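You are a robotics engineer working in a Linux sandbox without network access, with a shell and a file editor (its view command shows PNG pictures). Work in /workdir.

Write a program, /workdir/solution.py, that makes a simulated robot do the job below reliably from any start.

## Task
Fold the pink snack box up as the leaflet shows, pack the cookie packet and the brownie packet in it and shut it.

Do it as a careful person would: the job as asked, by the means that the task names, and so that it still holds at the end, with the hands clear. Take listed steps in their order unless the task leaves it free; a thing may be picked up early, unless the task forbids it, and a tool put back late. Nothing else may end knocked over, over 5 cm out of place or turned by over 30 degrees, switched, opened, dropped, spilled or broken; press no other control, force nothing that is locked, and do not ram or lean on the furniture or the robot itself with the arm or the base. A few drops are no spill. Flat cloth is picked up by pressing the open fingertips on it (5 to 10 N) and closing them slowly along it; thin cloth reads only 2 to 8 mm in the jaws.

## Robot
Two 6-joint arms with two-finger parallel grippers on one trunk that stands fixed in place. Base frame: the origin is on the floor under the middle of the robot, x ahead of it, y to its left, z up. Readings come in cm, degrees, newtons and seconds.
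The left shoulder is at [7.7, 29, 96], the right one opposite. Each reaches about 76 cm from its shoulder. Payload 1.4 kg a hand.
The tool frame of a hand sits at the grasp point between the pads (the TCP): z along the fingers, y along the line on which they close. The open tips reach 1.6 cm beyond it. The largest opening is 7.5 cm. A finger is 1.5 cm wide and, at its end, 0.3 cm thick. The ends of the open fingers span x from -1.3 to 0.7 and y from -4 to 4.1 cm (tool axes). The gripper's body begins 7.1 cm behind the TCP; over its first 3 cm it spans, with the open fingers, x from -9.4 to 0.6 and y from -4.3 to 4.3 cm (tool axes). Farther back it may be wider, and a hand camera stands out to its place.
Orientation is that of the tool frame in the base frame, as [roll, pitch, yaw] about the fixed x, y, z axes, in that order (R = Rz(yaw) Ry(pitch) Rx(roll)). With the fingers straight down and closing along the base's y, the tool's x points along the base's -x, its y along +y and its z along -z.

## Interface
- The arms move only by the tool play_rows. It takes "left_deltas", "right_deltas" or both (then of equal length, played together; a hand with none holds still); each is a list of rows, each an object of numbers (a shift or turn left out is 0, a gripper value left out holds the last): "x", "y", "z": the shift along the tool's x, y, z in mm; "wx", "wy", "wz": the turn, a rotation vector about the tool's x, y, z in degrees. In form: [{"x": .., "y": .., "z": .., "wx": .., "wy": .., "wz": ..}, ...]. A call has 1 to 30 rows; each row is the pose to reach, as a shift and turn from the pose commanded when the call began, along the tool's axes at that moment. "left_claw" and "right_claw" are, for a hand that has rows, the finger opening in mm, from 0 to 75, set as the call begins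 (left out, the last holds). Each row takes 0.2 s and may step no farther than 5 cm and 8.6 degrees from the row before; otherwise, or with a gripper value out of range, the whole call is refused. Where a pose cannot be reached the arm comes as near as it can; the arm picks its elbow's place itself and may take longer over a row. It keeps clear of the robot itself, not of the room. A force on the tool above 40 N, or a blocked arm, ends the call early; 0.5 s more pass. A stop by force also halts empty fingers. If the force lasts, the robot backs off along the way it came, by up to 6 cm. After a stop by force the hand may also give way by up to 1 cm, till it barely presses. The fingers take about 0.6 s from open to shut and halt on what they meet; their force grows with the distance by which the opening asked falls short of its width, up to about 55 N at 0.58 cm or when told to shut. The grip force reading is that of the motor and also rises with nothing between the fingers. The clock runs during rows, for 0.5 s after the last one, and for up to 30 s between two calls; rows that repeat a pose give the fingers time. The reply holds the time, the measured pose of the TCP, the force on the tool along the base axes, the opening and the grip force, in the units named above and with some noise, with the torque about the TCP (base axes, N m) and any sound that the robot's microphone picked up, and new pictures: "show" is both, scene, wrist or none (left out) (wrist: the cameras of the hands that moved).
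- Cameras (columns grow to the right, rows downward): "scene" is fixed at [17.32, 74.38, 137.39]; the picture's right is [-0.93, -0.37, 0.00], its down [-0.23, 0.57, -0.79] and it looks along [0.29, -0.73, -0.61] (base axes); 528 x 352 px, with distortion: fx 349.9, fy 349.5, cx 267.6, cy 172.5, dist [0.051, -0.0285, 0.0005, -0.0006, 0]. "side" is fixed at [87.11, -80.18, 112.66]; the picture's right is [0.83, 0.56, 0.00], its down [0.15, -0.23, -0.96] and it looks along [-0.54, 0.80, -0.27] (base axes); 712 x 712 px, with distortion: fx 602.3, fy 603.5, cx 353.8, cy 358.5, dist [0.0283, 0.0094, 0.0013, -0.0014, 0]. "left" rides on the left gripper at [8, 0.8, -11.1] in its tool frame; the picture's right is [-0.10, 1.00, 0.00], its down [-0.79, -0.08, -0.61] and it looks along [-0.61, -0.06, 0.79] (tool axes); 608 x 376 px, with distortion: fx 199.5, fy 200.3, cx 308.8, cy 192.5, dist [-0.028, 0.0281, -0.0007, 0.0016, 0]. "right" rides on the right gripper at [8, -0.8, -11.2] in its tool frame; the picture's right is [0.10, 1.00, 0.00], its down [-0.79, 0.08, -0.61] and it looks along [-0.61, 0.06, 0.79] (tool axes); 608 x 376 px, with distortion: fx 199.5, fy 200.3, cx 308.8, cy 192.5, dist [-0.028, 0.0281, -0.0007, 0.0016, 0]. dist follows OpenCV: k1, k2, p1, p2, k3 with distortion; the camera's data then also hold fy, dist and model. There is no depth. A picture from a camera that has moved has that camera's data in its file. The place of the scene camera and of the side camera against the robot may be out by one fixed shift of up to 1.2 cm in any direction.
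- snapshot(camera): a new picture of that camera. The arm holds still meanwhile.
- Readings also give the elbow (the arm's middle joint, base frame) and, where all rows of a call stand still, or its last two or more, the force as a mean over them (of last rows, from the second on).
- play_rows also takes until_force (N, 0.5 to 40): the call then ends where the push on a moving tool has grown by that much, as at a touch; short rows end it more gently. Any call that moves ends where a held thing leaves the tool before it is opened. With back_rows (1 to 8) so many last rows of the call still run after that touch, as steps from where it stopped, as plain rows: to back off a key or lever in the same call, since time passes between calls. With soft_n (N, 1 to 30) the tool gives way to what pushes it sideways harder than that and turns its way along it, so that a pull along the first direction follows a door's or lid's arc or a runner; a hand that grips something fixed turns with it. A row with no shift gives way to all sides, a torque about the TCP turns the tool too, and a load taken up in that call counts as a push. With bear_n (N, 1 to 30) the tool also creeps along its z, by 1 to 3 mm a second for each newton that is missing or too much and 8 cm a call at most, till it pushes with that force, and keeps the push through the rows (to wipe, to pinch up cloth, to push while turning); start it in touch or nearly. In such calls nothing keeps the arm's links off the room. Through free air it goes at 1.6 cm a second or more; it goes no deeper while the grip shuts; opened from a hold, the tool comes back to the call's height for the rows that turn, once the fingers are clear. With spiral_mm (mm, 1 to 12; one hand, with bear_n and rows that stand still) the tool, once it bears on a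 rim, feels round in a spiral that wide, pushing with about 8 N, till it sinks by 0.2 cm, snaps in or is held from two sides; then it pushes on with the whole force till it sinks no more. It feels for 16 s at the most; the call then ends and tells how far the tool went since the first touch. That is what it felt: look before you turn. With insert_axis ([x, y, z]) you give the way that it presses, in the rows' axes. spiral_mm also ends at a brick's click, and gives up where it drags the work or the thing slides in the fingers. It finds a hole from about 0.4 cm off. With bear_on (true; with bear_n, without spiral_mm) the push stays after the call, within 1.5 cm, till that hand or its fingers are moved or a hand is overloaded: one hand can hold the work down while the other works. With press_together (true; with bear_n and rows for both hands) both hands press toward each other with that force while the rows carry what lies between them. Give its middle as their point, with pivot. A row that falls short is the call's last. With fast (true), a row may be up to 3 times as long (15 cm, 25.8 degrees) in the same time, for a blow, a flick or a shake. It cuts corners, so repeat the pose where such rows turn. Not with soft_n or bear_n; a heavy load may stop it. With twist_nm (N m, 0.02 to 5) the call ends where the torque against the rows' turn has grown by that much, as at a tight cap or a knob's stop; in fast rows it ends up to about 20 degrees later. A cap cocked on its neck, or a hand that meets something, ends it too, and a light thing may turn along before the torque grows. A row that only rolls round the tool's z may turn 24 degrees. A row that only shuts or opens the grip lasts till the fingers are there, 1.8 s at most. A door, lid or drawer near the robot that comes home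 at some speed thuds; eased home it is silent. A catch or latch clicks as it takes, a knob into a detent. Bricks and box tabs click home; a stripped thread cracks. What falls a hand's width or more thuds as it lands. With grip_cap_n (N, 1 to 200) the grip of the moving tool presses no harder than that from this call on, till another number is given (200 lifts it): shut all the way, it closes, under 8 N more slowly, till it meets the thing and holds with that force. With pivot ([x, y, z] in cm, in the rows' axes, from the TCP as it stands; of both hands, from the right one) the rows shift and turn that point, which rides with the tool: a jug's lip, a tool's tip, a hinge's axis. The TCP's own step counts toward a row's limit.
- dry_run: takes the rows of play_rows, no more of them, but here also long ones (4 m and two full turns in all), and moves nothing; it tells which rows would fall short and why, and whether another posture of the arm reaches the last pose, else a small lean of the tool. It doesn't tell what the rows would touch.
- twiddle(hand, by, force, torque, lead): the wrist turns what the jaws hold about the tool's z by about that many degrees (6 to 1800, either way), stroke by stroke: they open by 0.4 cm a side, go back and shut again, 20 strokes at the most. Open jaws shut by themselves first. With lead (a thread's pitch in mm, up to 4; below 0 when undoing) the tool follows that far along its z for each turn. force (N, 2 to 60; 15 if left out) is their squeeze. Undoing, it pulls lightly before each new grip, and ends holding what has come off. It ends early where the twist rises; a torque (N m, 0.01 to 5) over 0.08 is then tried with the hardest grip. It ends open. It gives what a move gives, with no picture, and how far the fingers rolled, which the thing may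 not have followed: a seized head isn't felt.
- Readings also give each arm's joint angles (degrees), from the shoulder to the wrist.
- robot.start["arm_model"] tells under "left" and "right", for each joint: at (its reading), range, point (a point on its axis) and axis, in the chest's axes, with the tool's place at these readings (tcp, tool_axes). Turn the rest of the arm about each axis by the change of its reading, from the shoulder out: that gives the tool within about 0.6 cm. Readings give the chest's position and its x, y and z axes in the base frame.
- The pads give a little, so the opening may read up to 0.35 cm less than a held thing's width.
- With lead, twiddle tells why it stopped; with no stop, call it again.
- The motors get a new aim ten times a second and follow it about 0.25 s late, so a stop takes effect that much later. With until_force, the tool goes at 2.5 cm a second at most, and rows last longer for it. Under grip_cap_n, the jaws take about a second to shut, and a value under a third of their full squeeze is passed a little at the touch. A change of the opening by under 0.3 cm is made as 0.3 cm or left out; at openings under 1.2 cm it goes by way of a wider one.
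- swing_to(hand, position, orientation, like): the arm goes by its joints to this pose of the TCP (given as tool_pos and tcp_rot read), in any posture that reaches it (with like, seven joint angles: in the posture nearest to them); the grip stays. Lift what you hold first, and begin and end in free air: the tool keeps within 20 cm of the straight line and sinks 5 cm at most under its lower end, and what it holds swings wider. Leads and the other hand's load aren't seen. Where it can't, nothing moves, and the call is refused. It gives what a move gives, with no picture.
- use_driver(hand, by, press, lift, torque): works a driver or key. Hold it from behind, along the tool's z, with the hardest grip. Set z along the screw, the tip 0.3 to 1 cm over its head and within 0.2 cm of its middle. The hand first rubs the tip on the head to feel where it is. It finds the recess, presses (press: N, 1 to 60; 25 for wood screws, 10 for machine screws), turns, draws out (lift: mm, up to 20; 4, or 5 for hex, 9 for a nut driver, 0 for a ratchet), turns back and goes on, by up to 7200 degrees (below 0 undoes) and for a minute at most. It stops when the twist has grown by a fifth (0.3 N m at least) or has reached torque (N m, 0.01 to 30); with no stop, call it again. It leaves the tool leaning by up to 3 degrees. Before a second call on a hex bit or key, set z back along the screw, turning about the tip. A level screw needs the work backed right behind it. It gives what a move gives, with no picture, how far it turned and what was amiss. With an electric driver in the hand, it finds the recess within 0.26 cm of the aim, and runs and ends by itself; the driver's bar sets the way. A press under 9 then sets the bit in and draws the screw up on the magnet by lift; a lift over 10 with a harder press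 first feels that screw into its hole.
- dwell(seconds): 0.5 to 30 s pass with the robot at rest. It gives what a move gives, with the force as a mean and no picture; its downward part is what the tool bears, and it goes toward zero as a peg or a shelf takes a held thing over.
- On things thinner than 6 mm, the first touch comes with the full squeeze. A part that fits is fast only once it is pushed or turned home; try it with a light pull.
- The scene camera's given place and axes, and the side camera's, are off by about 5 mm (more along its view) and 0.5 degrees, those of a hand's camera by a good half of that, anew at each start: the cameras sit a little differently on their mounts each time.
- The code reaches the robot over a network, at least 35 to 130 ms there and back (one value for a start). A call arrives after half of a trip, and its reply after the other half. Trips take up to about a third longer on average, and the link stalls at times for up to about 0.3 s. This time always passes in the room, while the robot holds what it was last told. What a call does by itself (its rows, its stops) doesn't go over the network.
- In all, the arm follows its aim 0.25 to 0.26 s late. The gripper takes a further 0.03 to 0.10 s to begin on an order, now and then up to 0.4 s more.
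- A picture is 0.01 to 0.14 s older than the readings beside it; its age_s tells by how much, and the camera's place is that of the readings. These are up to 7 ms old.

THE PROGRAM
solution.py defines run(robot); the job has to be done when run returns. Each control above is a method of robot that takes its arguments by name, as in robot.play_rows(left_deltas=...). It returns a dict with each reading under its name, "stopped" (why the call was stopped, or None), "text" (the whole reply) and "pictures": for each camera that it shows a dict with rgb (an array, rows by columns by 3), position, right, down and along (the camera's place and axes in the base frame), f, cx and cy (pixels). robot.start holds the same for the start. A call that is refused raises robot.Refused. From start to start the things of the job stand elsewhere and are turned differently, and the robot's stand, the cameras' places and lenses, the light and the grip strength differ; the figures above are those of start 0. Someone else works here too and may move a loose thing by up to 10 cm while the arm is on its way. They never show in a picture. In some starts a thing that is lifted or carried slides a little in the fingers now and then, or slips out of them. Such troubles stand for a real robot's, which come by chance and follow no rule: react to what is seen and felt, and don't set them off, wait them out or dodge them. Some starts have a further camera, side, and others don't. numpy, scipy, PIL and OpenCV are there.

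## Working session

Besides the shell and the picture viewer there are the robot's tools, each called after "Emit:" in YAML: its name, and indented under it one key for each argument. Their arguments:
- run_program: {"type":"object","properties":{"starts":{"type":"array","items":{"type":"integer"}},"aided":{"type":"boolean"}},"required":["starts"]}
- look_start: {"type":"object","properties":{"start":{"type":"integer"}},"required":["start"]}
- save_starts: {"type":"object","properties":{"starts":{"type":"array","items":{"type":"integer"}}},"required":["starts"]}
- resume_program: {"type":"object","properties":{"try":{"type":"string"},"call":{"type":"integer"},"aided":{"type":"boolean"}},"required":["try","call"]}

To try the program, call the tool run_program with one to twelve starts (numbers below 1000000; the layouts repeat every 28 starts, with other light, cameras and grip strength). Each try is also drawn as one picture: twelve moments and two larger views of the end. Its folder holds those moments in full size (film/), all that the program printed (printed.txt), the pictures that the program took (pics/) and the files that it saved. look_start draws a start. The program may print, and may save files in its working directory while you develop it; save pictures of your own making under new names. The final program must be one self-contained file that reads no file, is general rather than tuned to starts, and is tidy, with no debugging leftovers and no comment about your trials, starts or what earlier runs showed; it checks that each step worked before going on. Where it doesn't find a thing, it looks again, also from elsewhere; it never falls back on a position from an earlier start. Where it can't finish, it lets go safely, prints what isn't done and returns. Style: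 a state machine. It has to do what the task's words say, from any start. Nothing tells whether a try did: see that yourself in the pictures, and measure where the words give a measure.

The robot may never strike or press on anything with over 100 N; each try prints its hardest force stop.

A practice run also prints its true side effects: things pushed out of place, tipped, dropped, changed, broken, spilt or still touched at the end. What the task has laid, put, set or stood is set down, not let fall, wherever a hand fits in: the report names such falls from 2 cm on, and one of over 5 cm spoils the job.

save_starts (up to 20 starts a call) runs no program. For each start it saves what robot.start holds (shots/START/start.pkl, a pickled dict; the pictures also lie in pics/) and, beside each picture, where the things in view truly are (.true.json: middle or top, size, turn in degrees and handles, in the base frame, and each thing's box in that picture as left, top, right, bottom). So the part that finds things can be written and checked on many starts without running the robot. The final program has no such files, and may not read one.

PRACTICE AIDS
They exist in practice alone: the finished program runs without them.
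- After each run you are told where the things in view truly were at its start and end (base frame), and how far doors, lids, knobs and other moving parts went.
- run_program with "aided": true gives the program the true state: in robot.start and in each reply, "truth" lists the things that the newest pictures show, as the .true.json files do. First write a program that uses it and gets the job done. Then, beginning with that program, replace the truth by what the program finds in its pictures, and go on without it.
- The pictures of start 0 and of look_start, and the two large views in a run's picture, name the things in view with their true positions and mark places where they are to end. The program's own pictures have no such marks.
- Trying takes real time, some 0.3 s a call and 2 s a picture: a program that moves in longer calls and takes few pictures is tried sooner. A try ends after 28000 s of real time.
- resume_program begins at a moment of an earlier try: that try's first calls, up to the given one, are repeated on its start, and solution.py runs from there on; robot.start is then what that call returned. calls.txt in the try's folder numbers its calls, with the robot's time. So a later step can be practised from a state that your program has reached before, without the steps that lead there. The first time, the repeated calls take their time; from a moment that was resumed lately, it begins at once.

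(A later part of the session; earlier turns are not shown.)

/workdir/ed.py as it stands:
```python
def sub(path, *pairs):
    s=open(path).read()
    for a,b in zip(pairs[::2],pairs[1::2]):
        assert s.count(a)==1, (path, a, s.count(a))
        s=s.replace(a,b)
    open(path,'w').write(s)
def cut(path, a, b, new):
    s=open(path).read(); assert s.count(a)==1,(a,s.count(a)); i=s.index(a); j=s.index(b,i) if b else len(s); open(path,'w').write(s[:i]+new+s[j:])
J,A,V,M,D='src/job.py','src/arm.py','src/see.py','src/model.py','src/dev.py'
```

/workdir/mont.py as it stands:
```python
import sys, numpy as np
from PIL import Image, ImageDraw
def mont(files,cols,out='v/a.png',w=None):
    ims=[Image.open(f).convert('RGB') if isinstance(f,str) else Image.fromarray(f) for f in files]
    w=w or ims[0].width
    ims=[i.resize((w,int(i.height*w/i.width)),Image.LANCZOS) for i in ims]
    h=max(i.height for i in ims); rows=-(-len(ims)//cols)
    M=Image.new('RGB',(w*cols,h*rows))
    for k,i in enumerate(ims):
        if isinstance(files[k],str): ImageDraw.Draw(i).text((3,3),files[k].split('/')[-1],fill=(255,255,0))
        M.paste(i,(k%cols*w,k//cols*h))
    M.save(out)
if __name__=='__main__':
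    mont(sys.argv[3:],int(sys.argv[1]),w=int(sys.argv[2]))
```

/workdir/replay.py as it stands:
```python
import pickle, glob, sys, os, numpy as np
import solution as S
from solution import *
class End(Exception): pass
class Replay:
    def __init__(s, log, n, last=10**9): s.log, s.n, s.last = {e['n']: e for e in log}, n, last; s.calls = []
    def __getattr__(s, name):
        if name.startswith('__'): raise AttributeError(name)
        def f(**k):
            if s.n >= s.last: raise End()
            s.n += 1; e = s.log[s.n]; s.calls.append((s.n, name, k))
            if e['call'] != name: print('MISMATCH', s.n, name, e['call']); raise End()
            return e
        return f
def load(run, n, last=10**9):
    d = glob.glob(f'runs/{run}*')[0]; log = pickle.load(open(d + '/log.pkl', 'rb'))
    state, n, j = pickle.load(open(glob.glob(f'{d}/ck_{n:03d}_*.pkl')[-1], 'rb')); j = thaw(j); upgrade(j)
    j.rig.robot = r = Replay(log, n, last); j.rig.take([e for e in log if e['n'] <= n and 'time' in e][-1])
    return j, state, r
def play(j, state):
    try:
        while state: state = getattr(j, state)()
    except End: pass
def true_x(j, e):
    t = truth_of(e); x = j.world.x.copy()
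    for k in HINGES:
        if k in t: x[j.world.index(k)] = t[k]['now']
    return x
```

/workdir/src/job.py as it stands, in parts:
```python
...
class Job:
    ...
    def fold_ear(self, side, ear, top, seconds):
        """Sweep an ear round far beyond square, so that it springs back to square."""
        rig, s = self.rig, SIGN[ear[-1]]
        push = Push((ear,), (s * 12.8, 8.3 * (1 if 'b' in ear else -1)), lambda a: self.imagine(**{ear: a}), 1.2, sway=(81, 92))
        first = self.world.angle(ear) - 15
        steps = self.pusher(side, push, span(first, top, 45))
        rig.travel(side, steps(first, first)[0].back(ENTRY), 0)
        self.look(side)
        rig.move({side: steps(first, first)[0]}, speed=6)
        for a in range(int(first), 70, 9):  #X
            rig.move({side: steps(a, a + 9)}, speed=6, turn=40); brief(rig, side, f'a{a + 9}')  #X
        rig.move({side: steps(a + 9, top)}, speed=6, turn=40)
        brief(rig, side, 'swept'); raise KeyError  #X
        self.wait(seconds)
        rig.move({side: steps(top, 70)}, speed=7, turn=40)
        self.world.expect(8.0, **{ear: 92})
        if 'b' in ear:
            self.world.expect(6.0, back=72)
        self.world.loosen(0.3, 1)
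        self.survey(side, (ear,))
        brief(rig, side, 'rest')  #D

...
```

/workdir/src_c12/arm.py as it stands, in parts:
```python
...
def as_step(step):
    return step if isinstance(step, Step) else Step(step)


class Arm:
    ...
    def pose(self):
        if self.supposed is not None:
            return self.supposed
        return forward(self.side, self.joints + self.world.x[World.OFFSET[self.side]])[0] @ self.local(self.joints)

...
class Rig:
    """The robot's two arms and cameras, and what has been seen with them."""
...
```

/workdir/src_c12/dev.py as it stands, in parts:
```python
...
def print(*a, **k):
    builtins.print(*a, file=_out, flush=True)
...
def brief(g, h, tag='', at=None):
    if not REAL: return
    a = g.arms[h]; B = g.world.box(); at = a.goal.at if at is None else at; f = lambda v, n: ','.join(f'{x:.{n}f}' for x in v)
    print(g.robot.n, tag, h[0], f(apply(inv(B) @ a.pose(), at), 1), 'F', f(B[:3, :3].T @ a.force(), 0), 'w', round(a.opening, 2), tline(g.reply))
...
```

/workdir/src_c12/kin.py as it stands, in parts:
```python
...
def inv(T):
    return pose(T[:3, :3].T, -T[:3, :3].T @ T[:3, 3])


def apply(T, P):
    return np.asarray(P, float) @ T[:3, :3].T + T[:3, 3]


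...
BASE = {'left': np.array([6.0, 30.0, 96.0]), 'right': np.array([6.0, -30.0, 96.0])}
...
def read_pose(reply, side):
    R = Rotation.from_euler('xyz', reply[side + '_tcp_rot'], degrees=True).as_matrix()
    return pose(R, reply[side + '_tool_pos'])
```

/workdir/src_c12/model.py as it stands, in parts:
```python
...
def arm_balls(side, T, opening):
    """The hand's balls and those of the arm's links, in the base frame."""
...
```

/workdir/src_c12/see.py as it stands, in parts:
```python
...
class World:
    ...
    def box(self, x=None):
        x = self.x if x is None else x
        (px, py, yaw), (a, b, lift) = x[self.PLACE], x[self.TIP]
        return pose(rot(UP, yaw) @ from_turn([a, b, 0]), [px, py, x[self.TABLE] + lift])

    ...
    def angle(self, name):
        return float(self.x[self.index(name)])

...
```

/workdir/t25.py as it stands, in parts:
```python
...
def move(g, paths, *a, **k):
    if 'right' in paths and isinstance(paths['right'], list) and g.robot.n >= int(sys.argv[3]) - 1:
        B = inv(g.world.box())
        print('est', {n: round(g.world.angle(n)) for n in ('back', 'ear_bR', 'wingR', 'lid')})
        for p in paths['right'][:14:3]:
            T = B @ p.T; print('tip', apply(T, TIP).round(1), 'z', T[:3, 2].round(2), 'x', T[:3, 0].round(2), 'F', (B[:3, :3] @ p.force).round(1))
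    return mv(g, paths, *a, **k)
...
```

```bash
cd /workdir; sed -i '/#X$/d' src/job.py; python3 - <<'EOF'
from ed import *
sub(J, """        rig.move({side: steps(a + 9, top)}, speed=6, turn=40)
""", """        rig.move({side: steps(first, top)}, speed=6)
        brief(rig, side, 'swept')  #D
""")
EOF
./mk.sh; for s in 36 41; do echo "--- $s"; sed -n '/-> set_back/,/-> take_front/p' runs/035_start$s/out.txt | grep -v ' roll \|round' | cut -c1-210 | head -20; done; echo; grep -A12 "^{'left': Roll" runs/035_start36/out.txt | head -11 | cut -c1-150;  grep -A12 "^{'left': Roll" runs/035_start28/out.txt | head -11 | cut -c1-150; cat relook.py | head -30
```

```text
--- 36
== 81 t213 c67 -> set_back F=35 B=59 lid=1 tuck=-1 oR=1 wR=1 efL=56 oL=1 co=46.7,-12.0,77.6,-6 br=55.5,-13.0,77.6,-6 box=49.2,17.2,-110
83 press l -15.3,0.9,-0.3 F -1,-0,-13 w 0.0 oL=0
 plan set_back r cost 5.7 worst 0/19 1.6 strain 0.0 ball 50 gap 0.3 wingR [ 20  75  48   1 131  66]
86 half r 5.5,2.6,3.5 F -0,-2,-3 w 0.0 B=136 lid=2 ebR=-1 oR=0 ebL=-1
87 STOP stopped in row 9 (right hand): the arm was blocked; the commanded pose is now the measured one
88 held r 5.1,5.0,2.2 F -0,-0,1 w 0.0 B=133
92 look  r 0.25 n178 d 1.1,-0.9,10.4 F=37 B=90/74 ebR=-22/-1 ebL=-22/-1 
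SETBACK set_back the box is not as it should be
== 93 t292 c113 -> take_stock B=74 lid=1 tuck=-1 ebR=-1 wR=1 efL=56 ebL=-1 co=46.7,-12.0,77.6,-6 br=55.5,-13.0,77.6,-6 box=46.9,18.5,-120
102 look  s 0.80 n111 d -1.0,0.4,1.1 B=74 efL=67/56 
104 look  r 0.86 n134 d -1.0,0.4,1.5 efL=61/56 
107 look  l 0.89 n167 d -1.0,0.1,1.4  
stock {'front': 34, 'back': 75, 'ear_fL': 58}
== 108 t338 c135 -> set_back F=36 lid=1 tuck=-1 efL=56 ebL=-1 co=46.7,-12.0,77.6,-6 br=55.5,-13.0,77.6,-6 box=46.9,18.5,-120
113 press l -15.6,1.3,-0.3 F -0,-1,-13 w 0.0 
116 half r 5.6,2.3,4.0 F -2,-2,-4 w 0.0 B=135
118 held r 6.1,1.4,1.9 F -3,-1,-17 w 0.0 B=156 lid=0 ebR=-55 efL=48 ebL=-57 iL=1 wL=-1
121 look  r 0.89 n192 d -1.1,0.6,1.8 F=34 efL=58/48 ebL=-25/-30 
== 122 t394 c151 -> take_front B=91 tuck=-1 ebR=-27 wR=1 efL=48 ebL=-30 tL=-1 iL=1 wL=-1 co=46.7,-12.0,77.6,-6 br=55.5,-13.0,77.6,-6 box=46.9,18.5,-120
--- 41
== 86 t220 c68 -> set_back F=35 B=59 lid=1 tuck=-1 oR=1 wR=1 efL=57 oL=1 co=44.6,-12.4,77.6,10 br=53.2,-10.9,77.6,10 box=49.2,17.4,-110
89 press l -15.5,1.2,-0.0 F 0,0,-13 w 0.0 B=58 oL=0
 plan set_back r cost 5.0 worst 0/19 1.1 strain 0.0 ball 44 gap 0.1 wingR [ 21  74  54  -4 131  96]
92 half r 5.4,2.6,3.3 F 1,-2,-3 w 0.0 B=135 lid=2 ebR=-1 oR=0 ebL=-1
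93 STOP stopped in row 8 (right hand): the arm was blocked (hand on something outside); the commanded pose is now the measured one
94 held r 5.3,5.0,1.8 F 1,-1,2 w 0.0 B=133
98 look  r 0.27 n179 d 1.3,-0.3,8.6 F=37 B=90/74 ebR=-22/-1 ebL=-22/-1 
SETBACK set_back the box is not as it should be
== 99 t300 c115 -> take_stock B=73 lid=1 tuck=-1 ebR=-1 wR=1 efL=57 ebL=-1 co=44.6,-12.4,77.6,10 br=53.2,-10.9,77.6,10 box=47.1,18.5,-118
106 look  s 0.82 n85 d -0.8,0.6,0.2 F=55/35 B=74 efL=71/57 ebL=-4/-1 
108 look  r 0.92 n176 d -0.6,0.6,0.2  
111 look  l 0.84 n147 d -0.8,0.2,0.2  
stock {'front': 35, 'back': 74, 'ear_fL': 57}
== 112 t345 c139 -> set_back F=35 lid=1 tuck=-1 efL=57 ebL=-1 co=44.6,-12.4,77.6,10 br=53.2,-10.9,77.6,10 box=47.1,18.5,-118
116 press l -15.3,1.1,-0.0 F -0,0,-14 w 0.0 
119 half r 5.7,2.4,3.6 F -1,-2,-4 w 0.0 B=135 lid=2
121 held r 6.1,1.2,1.7 F -3,-0,-17 w 0.0 B=156 lid=0 ebR=-56 efL=48 ebL=-58 wL=-1
124 look  r 0.92 n193 d -1.0,0.7,1.1 efL=57/48 
== 125 t397 c154 -> take_front B=90 tuck=-1 ebR=-29 wR=1 efL=48 ebL=-30 wL=-1 co=44.6,-12.4,77.6,10 br=53.2,-10.9,77.6,10 box=47.1,18.5,-118

{'left': Roll(flap='wingL', place=19.0, tilt=-29, camera=1, lean=0), 'right': Roll(flap='wingR', place=19.0, tilt=-20, camera=-1, lean=0)}
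333 look  l+r 0.90 n183 d -0.8,0.8,1.8 wR=65/60 
337 roll 100 l -7.5,3.4,12.8 F 2,-1,0 w 4.12 lid=2 wR=61 wL=99 co=40.9,4.4,77.3,-101 br=42.3,11.3,77.3,-104 box=41.4,8.2,-99
337 roll 100 r 7.8,3.7,12.9 F -4,0,-0 w 4.09 
338 roll 122 l -6.4,3.8,12.9 F 2,-0,0 w 3.41 lid=0 wR=60 wL=133 co=41.8,6.1,77.4,-108 br=44.1,12.8,77.4,-111 box=42.8,9.7,-106
338 roll 122 r 6.8,4.2,12.9 F -4,0,-1 w 3.41 
339 roll 140 l -5.6,4.5,12.9 F 1,0,0 w 2.42 lid=1 wL=146 co=41.8,5.3,77.4,-106 br=43.9,12.1,77.4,-109 box=42.7,8.9,-104
339 roll 140 r 5.7,5.1,13.4 F -2,0,-1 w 2.51 
340 shut l -4.7,6.0,13.0 F 1,1,-0 w 0.62 wL=172 co=42.5,3.8,77.4,-100 br=43.9,10.9,77.4,-101 box=43.3,7.4,-96
340 shut r 5.2,7.3,13.2 F -1,-2,-0 w 0.0 
SETBACK crease_wings a wing has not been squeezed
{'left': Roll(flap='wingL', place=19.0, tilt=-20, camera=1, lean=0), 'right': Roll(flap='wingR', place=19.0, tilt=-20, camera=-1, lean=0)}
303 look  l+r 0.90 n209 d 1.7,0.1,0.1 wL=67/63 
308 roll 100 l -7.3,2.6,12.6 F 2,1,-0 w 4.1 lid=-1 wR=102 wL=101 co=39.4,1.1,77.6,-92,t2 br=39.9,8.0,77.6,-90,t2 box=39.2,4.5,-91,t2,z76.4
308 roll 100 r 7.1,2.9,13.1 F -2,1,-0 w 4.12 
309 roll 122 l -6.5,3.3,12.7 F 2,0,-0 w 3.32 lid=0 wR=114 wL=117 co=40.2,1.1,77.4,-92 br=40.6,8.0,77.3,-89 box=40.0,4.4,-90
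309 roll 122 r 6.5,3.8,13.0 F -3,0,-1 w 3.34 
310 roll 140 l -6.0,4.2,13.0 F 3,0,-0 w 2.42 lid=1 wR=122 wL=138 co=40.5,1.5,77.3,-91 br=40.8,8.3,77.3,-88 box=40.3,4.7,-89
310 roll 140 r 6.1,4.9,13.0 F -3,0,-1 w 2.45 
311 shut l -5.4,5.9,13.0 F 3,0,-0 w 0.65 lid=3 wR=172 wL=172 co=40.5,2.1,77.3,-92 br=40.8,8.9,77.3,-88 box=40.5,5.3,-89
311 shut r 5.6,6.6,13.2 F -4,-0,-1 w 0.38 
316 unrolled r 11.8,2.9,14.1 F -1,-0,-1 w 4.52 lid=2 wR=98 co=39.9,1.3,77.3,-92 br=40.4,8.1,77.3,-89 box=40.0,4.5,-90
# relook.py RUN N [name=angle ...]: redo a look from a log, starting at the estimate just before it
import pickle, sys, time, glob, numpy as np, solution as S
from PIL import Image
def load(run): return {e['n']:e for e in pickle.load(open(glob.glob(f'runs/{run}_*/log.pkl')[0] if '/' not in run else run,'rb'))}
def setup(log,n):
    e=log[n]; name=list(e['pictures'])[0]; st=next(iter(log.values()))
    ck=sorted(glob.glob(f"runs/{sys.argv[1]}_*/ck_*.pkl"))[0]; W=S.thaw(pickle.load(open(ck,'rb'))[2]).world
    W.x=e['x'].copy(); W.P=e['P'].astype(float); v=S.View(name,e['pictures'][name]); v.balls=e['balls']
    if name in S.BASE: v.joints=S.solve_arm(name,v.given@S.inv(W.lens[name]))[0]
    return W,v
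if __name__=='__main__':
    log=load(sys.argv[1]); fs=[]
    for n in sys.argv[2].split(','):
        W,v=setup(log,int(n)); others=[]
        for a in sys.argv[3:]:
            x=W.x.copy()
            for kv in a.split(','): k,val=kv.split('='); x[W.index(k)]=float(val)
            others.append(x)
        t=time.time(); f=W.recognise([v],others); W.accept(f,[v]); tr=S.truth_of(log[int(n)])
        print(n,round(f['share'],2),round(f['score']),round(f['seen'].sum()),W.x[W.PLACE],tr['box']['centre'],tr['box']['yaw'],{k:round(W.angle(k)) for k in S.HINGES if W.doubt(k)>0.4},round(time.time()-t,1))
        Image.fromarray(S.overlay(W,v,1)).save(f'v/r{n}.jpg')
```

```bash
cd /workdir; cat > t26.py <<'EOF'
from replay import *
for f in sorted(glob.glob('runs/03[35]*/log.pkl')):
    L=pickle.load(open(f,'rb')); low=[]
    for e in L:
        if 'time' not in e or 'cmd' not in e: continue
        ref='meet the other arm' in e['text']
        B=[arm_balls(h,read_pose(e,h) if ref else e['cmd'][h],e[h+'_gripper_width']) for h in BASE]
        g=cdist(B[0][:,:3],B[1][:,:3])-B[0][:,3:]-B[1][:,3]; i,k=np.unravel_index(g.argmin(),g.shape)
        cam=min(g[71].min(),g[:,71].min())
        if ref:
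            B2=[arm_balls(h,e['cmd'][h],e[h+'_gripper_width']) for h in BASE]; g2=cdist(B2[0][:,:3],B2[1][:,:3])-B2[0][:,3:]-B2[1][:,3]
            print(f[5:-8],e['n'],'REF read',g.min().round(1),i,k,'cam',cam.round(1),'camcam',g[71,71].round(1),'| cmd',g2.min().round(1),np.unravel_index(g2.argmin(),g.shape)[0],np.unravel_index(g2.argmin(),g.shape)[1], re.findall(r'(\w+) hand out.*?row (\d+).*?short by ([\d.]+) cm and ([\d.]+)',e['text'])[0])
        else: low.append((round(float(g.min()),1),e['n'],int(i),int(k)))
    print('  ok',f[5:-8],sorted(low)[:4])
EOF
python3 t26.py
```

```text
033_start25 274 REF read 5.4 66 63 cam 9.5 camcam 13.2 | cmd 3.0 66 59 ('left', '18', '0.2', '6.0')
  ok 033_start25 [(4.4, 352, 48, 23), (4.7, 342, 48, 23), (5.3, 341, 48, 23), (5.6, 344, 48, 23)]
035_start28 293 REF read 6.0 65 63 cam 9.4 camcam 14.2 | cmd 3.0 66 63 ('left', '19', '0.3', '3.0')
035_start28 294 REF read 7.2 60 66 cam 10.1 camcam 16.4 | cmd 5.2 60 66 ('right', '13', '0.4', '7.0')
035_start28 409 REF read 6.2 81 60 cam 13.8 camcam 27.9 | cmd -0.1 84 72 ('right', '15', '2.2', '6.0')
035_start28 411 REF read 6.3 81 60 cam 13.8 camcam 27.9 | cmd -0.1 84 72 ('right', '1', '2.5', '6.0')
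  ok 035_start28 [(2.0, 134, 61, 47), (2.0, 135, 61, 47), (2.8, 327, 24, 34), (2.8, 328, 24, 34)]
  ok 035_start29 [(1.4, 139, 60, 47), (1.6, 138, 61, 47), (2.0, 135, 47, 60), (2.0, 136, 47, 60)]
  ok 035_start30 [(0.5, 194, 63, 60), (0.5, 195, 63, 60), (0.8, 131, 62, 23), (0.8, 132, 62, 23)]
  ok 035_start31 [(0.9, 129, 47, 23), (1.0, 132, 47, 47), (1.0, 133, 23, 47), (1.1, 130, 47, 23)]
  ok 035_start34 [(4.5, 127, 71, 62), (4.5, 128, 71, 62), (4.9, 130, 71, 62), (4.9, 131, 71, 62)]
035_start36 323 REF read 3.7 66 63 cam 7.4 camcam 12.9 | cmd 0.8 66 63 ('left', '20', '0.6', '9.0')
  ok 035_start36 [(2.3, 164, 63, 23), (2.3, 165, 63, 23), (3.0, 161, 47, 60), (3.0, 162, 47, 61)]
  ok 035_start38 [(1.7, 140, 63, 23), (1.7, 141, 61, 47), (2.1, 248, 63, 60), (2.1, 249, 63, 60)]
035_start41 311 REF read 4.3 65 63 cam 6.4 camcam 12.0 | cmd 2.2 66 63 ('left', '20', '0.4', '6.0')
035_start41 312 REF read 7.1 60 65 cam 11.2 camcam 14.5 | cmd 2.7 60 66 ('right', '12', '0.3', '5.0')
  ok 035_start41 [(3.3, 177, 47, 63), (3.3, 178, 47, 63), (3.5, 166, 60, 47), (3.6, 165, 61, 47)]
  ok 035_start43 [(1.8, 128, 23, 47), (1.9, 129, 23, 47), (1.9, 131, 23, 47), (2.0, 132, 47, 23)]
  ok 035_start44 [(2.3, 253, 23, 47), (2.4, 249, 47, 23), (2.4, 252, 47, 47), (2.5, 250, 23, 47)]
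  ok 035_start49 [(3.2, 236, 47, 23), (3.3, 234, 47, 23), (3.3, 237, 23, 47), (3.4, 233, 23, 47)]
035_start53 280 REF read 6.2 66 63 cam 10.4 camcam 15.3 | cmd 2.5 66 63 ('left', '19', '0.2', '5.0')
  ok 035_start53 [(2.7, 132, 23, 47), (2.7, 133, 23, 47), (2.7, 150, 47, 63), (2.7, 151, 47, 63)]
```

```bash
cd /workdir; grep -A12 "^{'left': Roll" runs/035_start41/out.txt | head -11 | cut -c1-150;  grep -A12 "^{'left': Roll" runs/035_start53/out.txt | head -10 | cut -c1-150; python3 mont.py 2 608 runs/035_start36/o333_left.jpg runs/035_start36/o333_right.jpg; cat > t27.py <<'EOF'
from replay import *
j, state, r = load('035_start36', 327, 337)
mv = Rig.move
def move(g, paths, *a, **k):
    if g.robot.n >= 333:
        B = inv(g.world.box())
        for s,p in paths.items():
            p=as_step(p[-1] if isinstance(p,list) else p); T = B @ p.T; N=B@g.arms[s].pose(); w=(k.get('claws') or {}).get(s,g.arms[s].opening); w0=g.arms[s].opening
            print(g.robot.n, s, 'now', apply(N, [(0,-w0/2,1.6),(0,w0/2,1.6)]).round(1).tolist(), 'to', apply(T, [(0,-w/2,1.6),(0,w/2,1.6)]).round(1).tolist(), 'z', T[:3, 2].round(2), 'x', T[:3, 0].round(2), 'F', (B[:3, :3] @ p.force).round(1), {n: round(g.world.angle(n),1) for n in ('lid','back','wingR','wingL')})
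    return mv(g, paths, *a, **k)
Rig.move = move
play(j, state)
EOF
python3 t27.py 2>&1 | tail -5
```

```text
{'left': Roll(flap='wingL', place=17.5, tilt=-20, camera=1, lean=0), 'right': Roll(flap='wingR', place=19.0, tilt=-20, camera=-1, lean=0)}
321 look  l+r 0.85 n187 d -0.5,0.6,1.3 wR=64/58 
327 roll 100 l -7.7,3.4,11.6 F 4,-0,-0 w 4.1 lid=3 wR=59 wL=76 co=40.6,4.0,77.4,-89,t1 br=40.4,11.0,77.4,-87,t1 box=39.6,7.3,-87,t1,z76.2
327 roll 100 r 7.8,3.7,13.1 F -4,0,-1 w 4.1 
328 roll 122 l -6.1,3.6,11.7 F 0,-0,-0 w 3.4 wR=58 wL=65 co=40.1,4.1,77.3,-88 br=39.8,11.0,77.3,-86 box=39.1,7.3,-86
328 roll 122 r 6.2,3.9,13.2 F -1,0,-0 w 3.4 
329 roll 140 l -5.4,4.4,11.7 F -1,-1,-0 w 2.51 lid=1
329 roll 140 r 5.3,4.8,13.3 F 0,-0,-0 w 2.51 
330 shut l -4.7,6.5,11.7 F -1,-2,-1 w 0.0 
330 shut r 4.8,6.0,12.8 F -0,0,0 w 0.0 
SETBACK crease_wings a wing has not been squeezed
{'left': Roll(flap='wingL', place=17.5, tilt=-20, camera=1, lean=0), 'right': Roll(flap='wingR', place=19.0, tilt=-20, camera=-1, lean=0)}
290 look  l+r 0.90 n196 d 0.8,-0.6,-1.3 wR=69/64 
296 roll 100 l -7.3,3.0,11.7 F 4,4,-1 w 4.1 wR=103 wL=99 co=40.6,2.3,77.3,-81 br=40.3,9.4,77.3,-83 box=40.3,5.9,-85
296 roll 100 r 7.2,3.4,13.0 F -1,0,0 w 4.1 
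297 roll 122 l -6.3,3.7,11.7 F 1,-1,0 w 3.41 wR=112 wL=119 co=40.8,2.6,77.4,-83 br=40.6,9.7,77.4,-84 box=40.6,6.2,-87
297 roll 122 r 6.6,4.3,12.8 F -2,0,0 w 3.31 
298 roll 140 l -5.9,4.5,11.7 F 4,2,-0 w 2.42 lid=0 wR=123 wL=135 co=41.1,2.6,77.3,-80 br=40.7,9.6,77.3,-82 box=40.8,6.1,-85
298 roll 140 r 6.3,5.5,12.8 F -3,-0,-1 w 2.45 
299 shut l -5.4,6.4,11.8 F 4,1,-1 w 0.6 B=90 wR=172 wL=172 co=41.0,3.3,77.3,-82 br=40.7,10.3,77.3,-82 box=40.7,6.8,-85
299 shut r 5.8,7.3,12.8 F -4,-0,-1 w 0.43 
333 right now [[12.8, 7.4, 13.9], [12.7, 4.0, 13.8]] to [[9.8, 7.4, 13.0], [9.8, 4.0, 12.9]] z [-0.94  0.01 -0.34] x [ 0.34  0.02 -0.94] F [0. 0. 0.] {'lid': 2.5, 'back': 88.4, 'wingR': 64.6, 'wingL': 70.8}
336 left now [[-9.5, 7.5, 13.1], [-9.5, 3.8, 13.0]] to [[-7.3, 7.3, 13.0], [-7.3, 3.2, 12.9]] z [ 0.87  0.01 -0.48] x [ 0.48 -0.01  0.87] F [1.5 0.3 0. ] {'lid': 2.5, 'back': 88.4, 'wingR': 64.6, 'wingL': 70.8}
336 right now [[9.7, 7.4, 13.2], [9.7, 4.0, 13.1]] to [[7.3, 7.3, 13.0], [7.3, 3.2, 12.9]] z [-0.94  0.01 -0.34] x [ 0.34  0.02 -0.94] F [-1.5  0.3  0. ] {'lid': 2.5, 'back': 88.4, 'wingR': 64.6, 'wingL': 70.8}
337 left now [[-7.6, 7.5, 12.9], [-7.5, 3.4, 12.8]] to [[-6.2, 6.9, 13.0], [-6.2, 3.6, 12.9]] z [ 0.87  0.01 -0.48] x [ 0.48 -0.01  0.87] F [1.3 0.8 0. ] {'lid': 2.5, 'back': 88.4, 'wingR': 64.6, 'wingL': 70.8}
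337 right now [[7.8, 7.8, 13.0], [7.8, 3.7, 12.9]] to [[6.2, 6.9, 13.0], [6.2, 3.6, 12.9]] z [-0.94  0.01 -0.34] x [ 0.34  0.02 -0.94] F [-1.3  0.8  0. ] {'lid': 2.5, 'back': 88.4, 'wingR': 64.6, 'wingL': 70.8}
```

View /workdir/v/a.png

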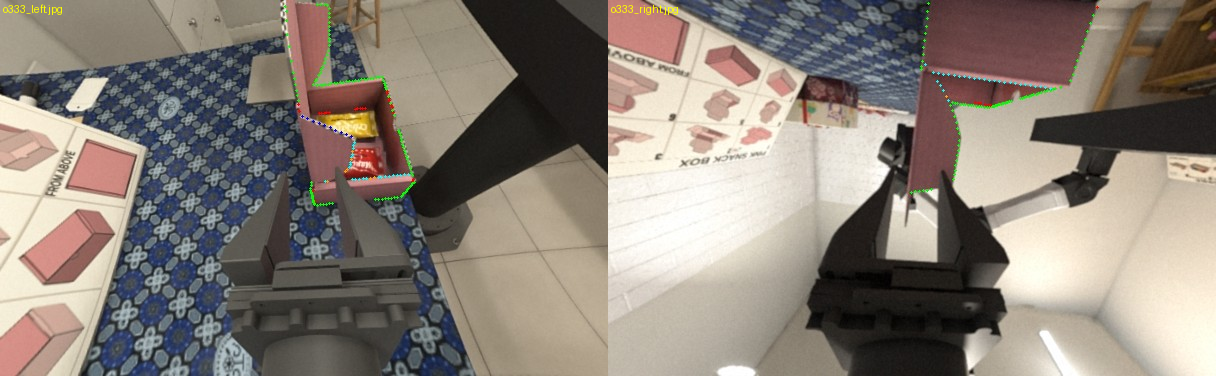

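```bash
cd /workdir; grep -h "plan fold_ear l" runs/035_start*/out.txt | cut -c1-130 | head -8; echo; grep -h "^ plan" runs/035_start*/out.txt | grep -v 'fold_ear l\|plan_snack' | awk '{print $2,$3,$8,$10,$12,$14,$15}' | sort | awk '{k=$1" "$2; a[k]=a[k]" | "$3" s"$4" b"$5" "$6" "$7} END{for(k in a) print k, substr(a[k],1,330)}'; echo; for s in 53 31; do grep '^==' runs/035_start$s/out.txt | awk '{printf "%s %s %s; ", $3,$4,$6}'; echo; done; grep -h '^route' runs/035_start*/out.txt | sort | uniq -c | sort -k5 -n -r | head -8
```

```text
 plan fold_ear l cost 11.9 worst 30/31 1.5 strain 0.0 ball 71 gap 0.7 other [  -6   34  124   -1   63 -103]
 plan fold_ear l cost 10.3 worst 0/31 4.2 strain 0.0 ball 68 gap -0.2 wingL [ 4 58 60 54 72  6]
 plan fold_ear l cost 4.3 worst 28/29 1.8 strain 0.0 ball 56 gap 0.2 wingL [ -1  55  97   5  27 -26]
 plan fold_ear l cost 3.6 worst 28/29 1.6 strain 0.0 ball 56 gap 0.2 wingL [ -1  53  99  14  26 -15]
 plan fold_ear l cost 4.7 worst 30/31 1.8 strain 0.0 ball 52 gap 0.2 wingL [14 59 86 45 25 11]
 plan fold_ear l cost 28.5 worst 0/30 10.9 strain 0.0 ball 64 gap -1.2 wingL [   1   69   45   60   71 -107]
 plan fold_ear l cost 7.5 worst 0/29 1.4 strain 0.0 ball 68 gap 0.7 wingL [ 10  52  74  48  71 -17]
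 plan fold_ear l cost 27.6 worst 0/30 13.8 strain 1.4 ball 64 gap -1.4 wingL [   0   70   43   61   71 -108]

fold_side r  | 2.5 s0.0 b71 0.3 shelf | 2.6 s0.0 b17 -0.5 other
set_back r  | 1.1 s0.0 b44 0.1 wingR | 1.4 s0.0 b44 -0.0 wingR | 1.6 s0.0 b50 0.3 wingR
raise_back r  | 1.2 s0.0 b48 0.4 other | 1.6 s0.0 b71 0.6 other | 20.2 s20.0 b11 -0.0 wingR | 7.9 s0.0 b20 -1.5 other
raise_front r  | 1.0 s0.0 b20 0.2 other
plan_grip r  | 14.3 s4.4 b57 -1.2 wingR | 18.5 s18.5 b0 3.1 outerR | 50.4 s50.4 b0 3.1 outerR
tuck_in r  | 2597.9 s2497.9 b64 -6.6 shelf
prop_lid r  | 2.8 s0.0 b20 -0.5 other | 3.0 s0.0 b71 0.1 table
fold_ear r  | 12.1 s2.3 b56 -1.5 wingR | 2.7 s0.0 b60 -0.1 other | 2.9 s2.8 b9 -0.0 ear_bR | 4.4 s0.2 b61 -0.5 wingR | 4.9 s0.2 b67 -0.2 wingR | 6.8 s3.2 b67 0.0 wingR
plan_grip l  | 1.2 s0.0 b61 0.4 other | 1.4 s0.0 b16 -0.5 ear_fL | 1.4 s0.0 b16 -0.5 ear_fL
place_blank l  | 1.4 s1.4 b0 1.2 ear_fL

t0 c3 find_blank; t13 c9 calibrate; t44 c14 map_table; t54 c24 lift_ear; t95 c31 place_blank; t115 c37 prop_lid; t139 c44 raise_front; t182 c58 raise_back; t221 c70 set_back; t278 c90 take_front; t294 c92 fold_ears; t352 c114 hand_over; t371 c117 fold_ears; t450 c141 square_back; t464 c143 fold_side; t488 c145 lock_side; t503 c145 fold_side; t528 c146 lock_side; t542 c146 place_box; t557 c148 take_snack; t576 c149 put_snack; t600 c156 take_snack; t618 c159 put_snack; t642 c165 take_snack; t642 c165 place_box; t642 c165 fold_wings; t686 c174 crease_wings; t721 c178 fold_tuck; t762 c190 lower_lid; t810 c217 tuck_in; t859 c231 tuck_in; t903 c246 finish; t922 c246 None; 
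t0 c3 find_blank; t0 c5 calibrate; t39 c11 map_table; t50 c21 lift_ear; t95 c28 place_blank; t115 c33 prop_lid; t139 c41 raise_front; t179 c56 raise_back; t219 c68 set_back; t286 c92 take_front; t303 c95 fold_ears; t374 c167 hand_over; t392 c168 fold_ears; t488 c206 square_back; t501 c209 fold_side; t506 c210 take_stock; t506 c210 take_stock; t506 c210 take_stock; t506 c210 take_stock; t506 c210 take_stock; 
      1 route right lack 0.38
      1 route right lack 0.24
      1 route left lack 0.05
```

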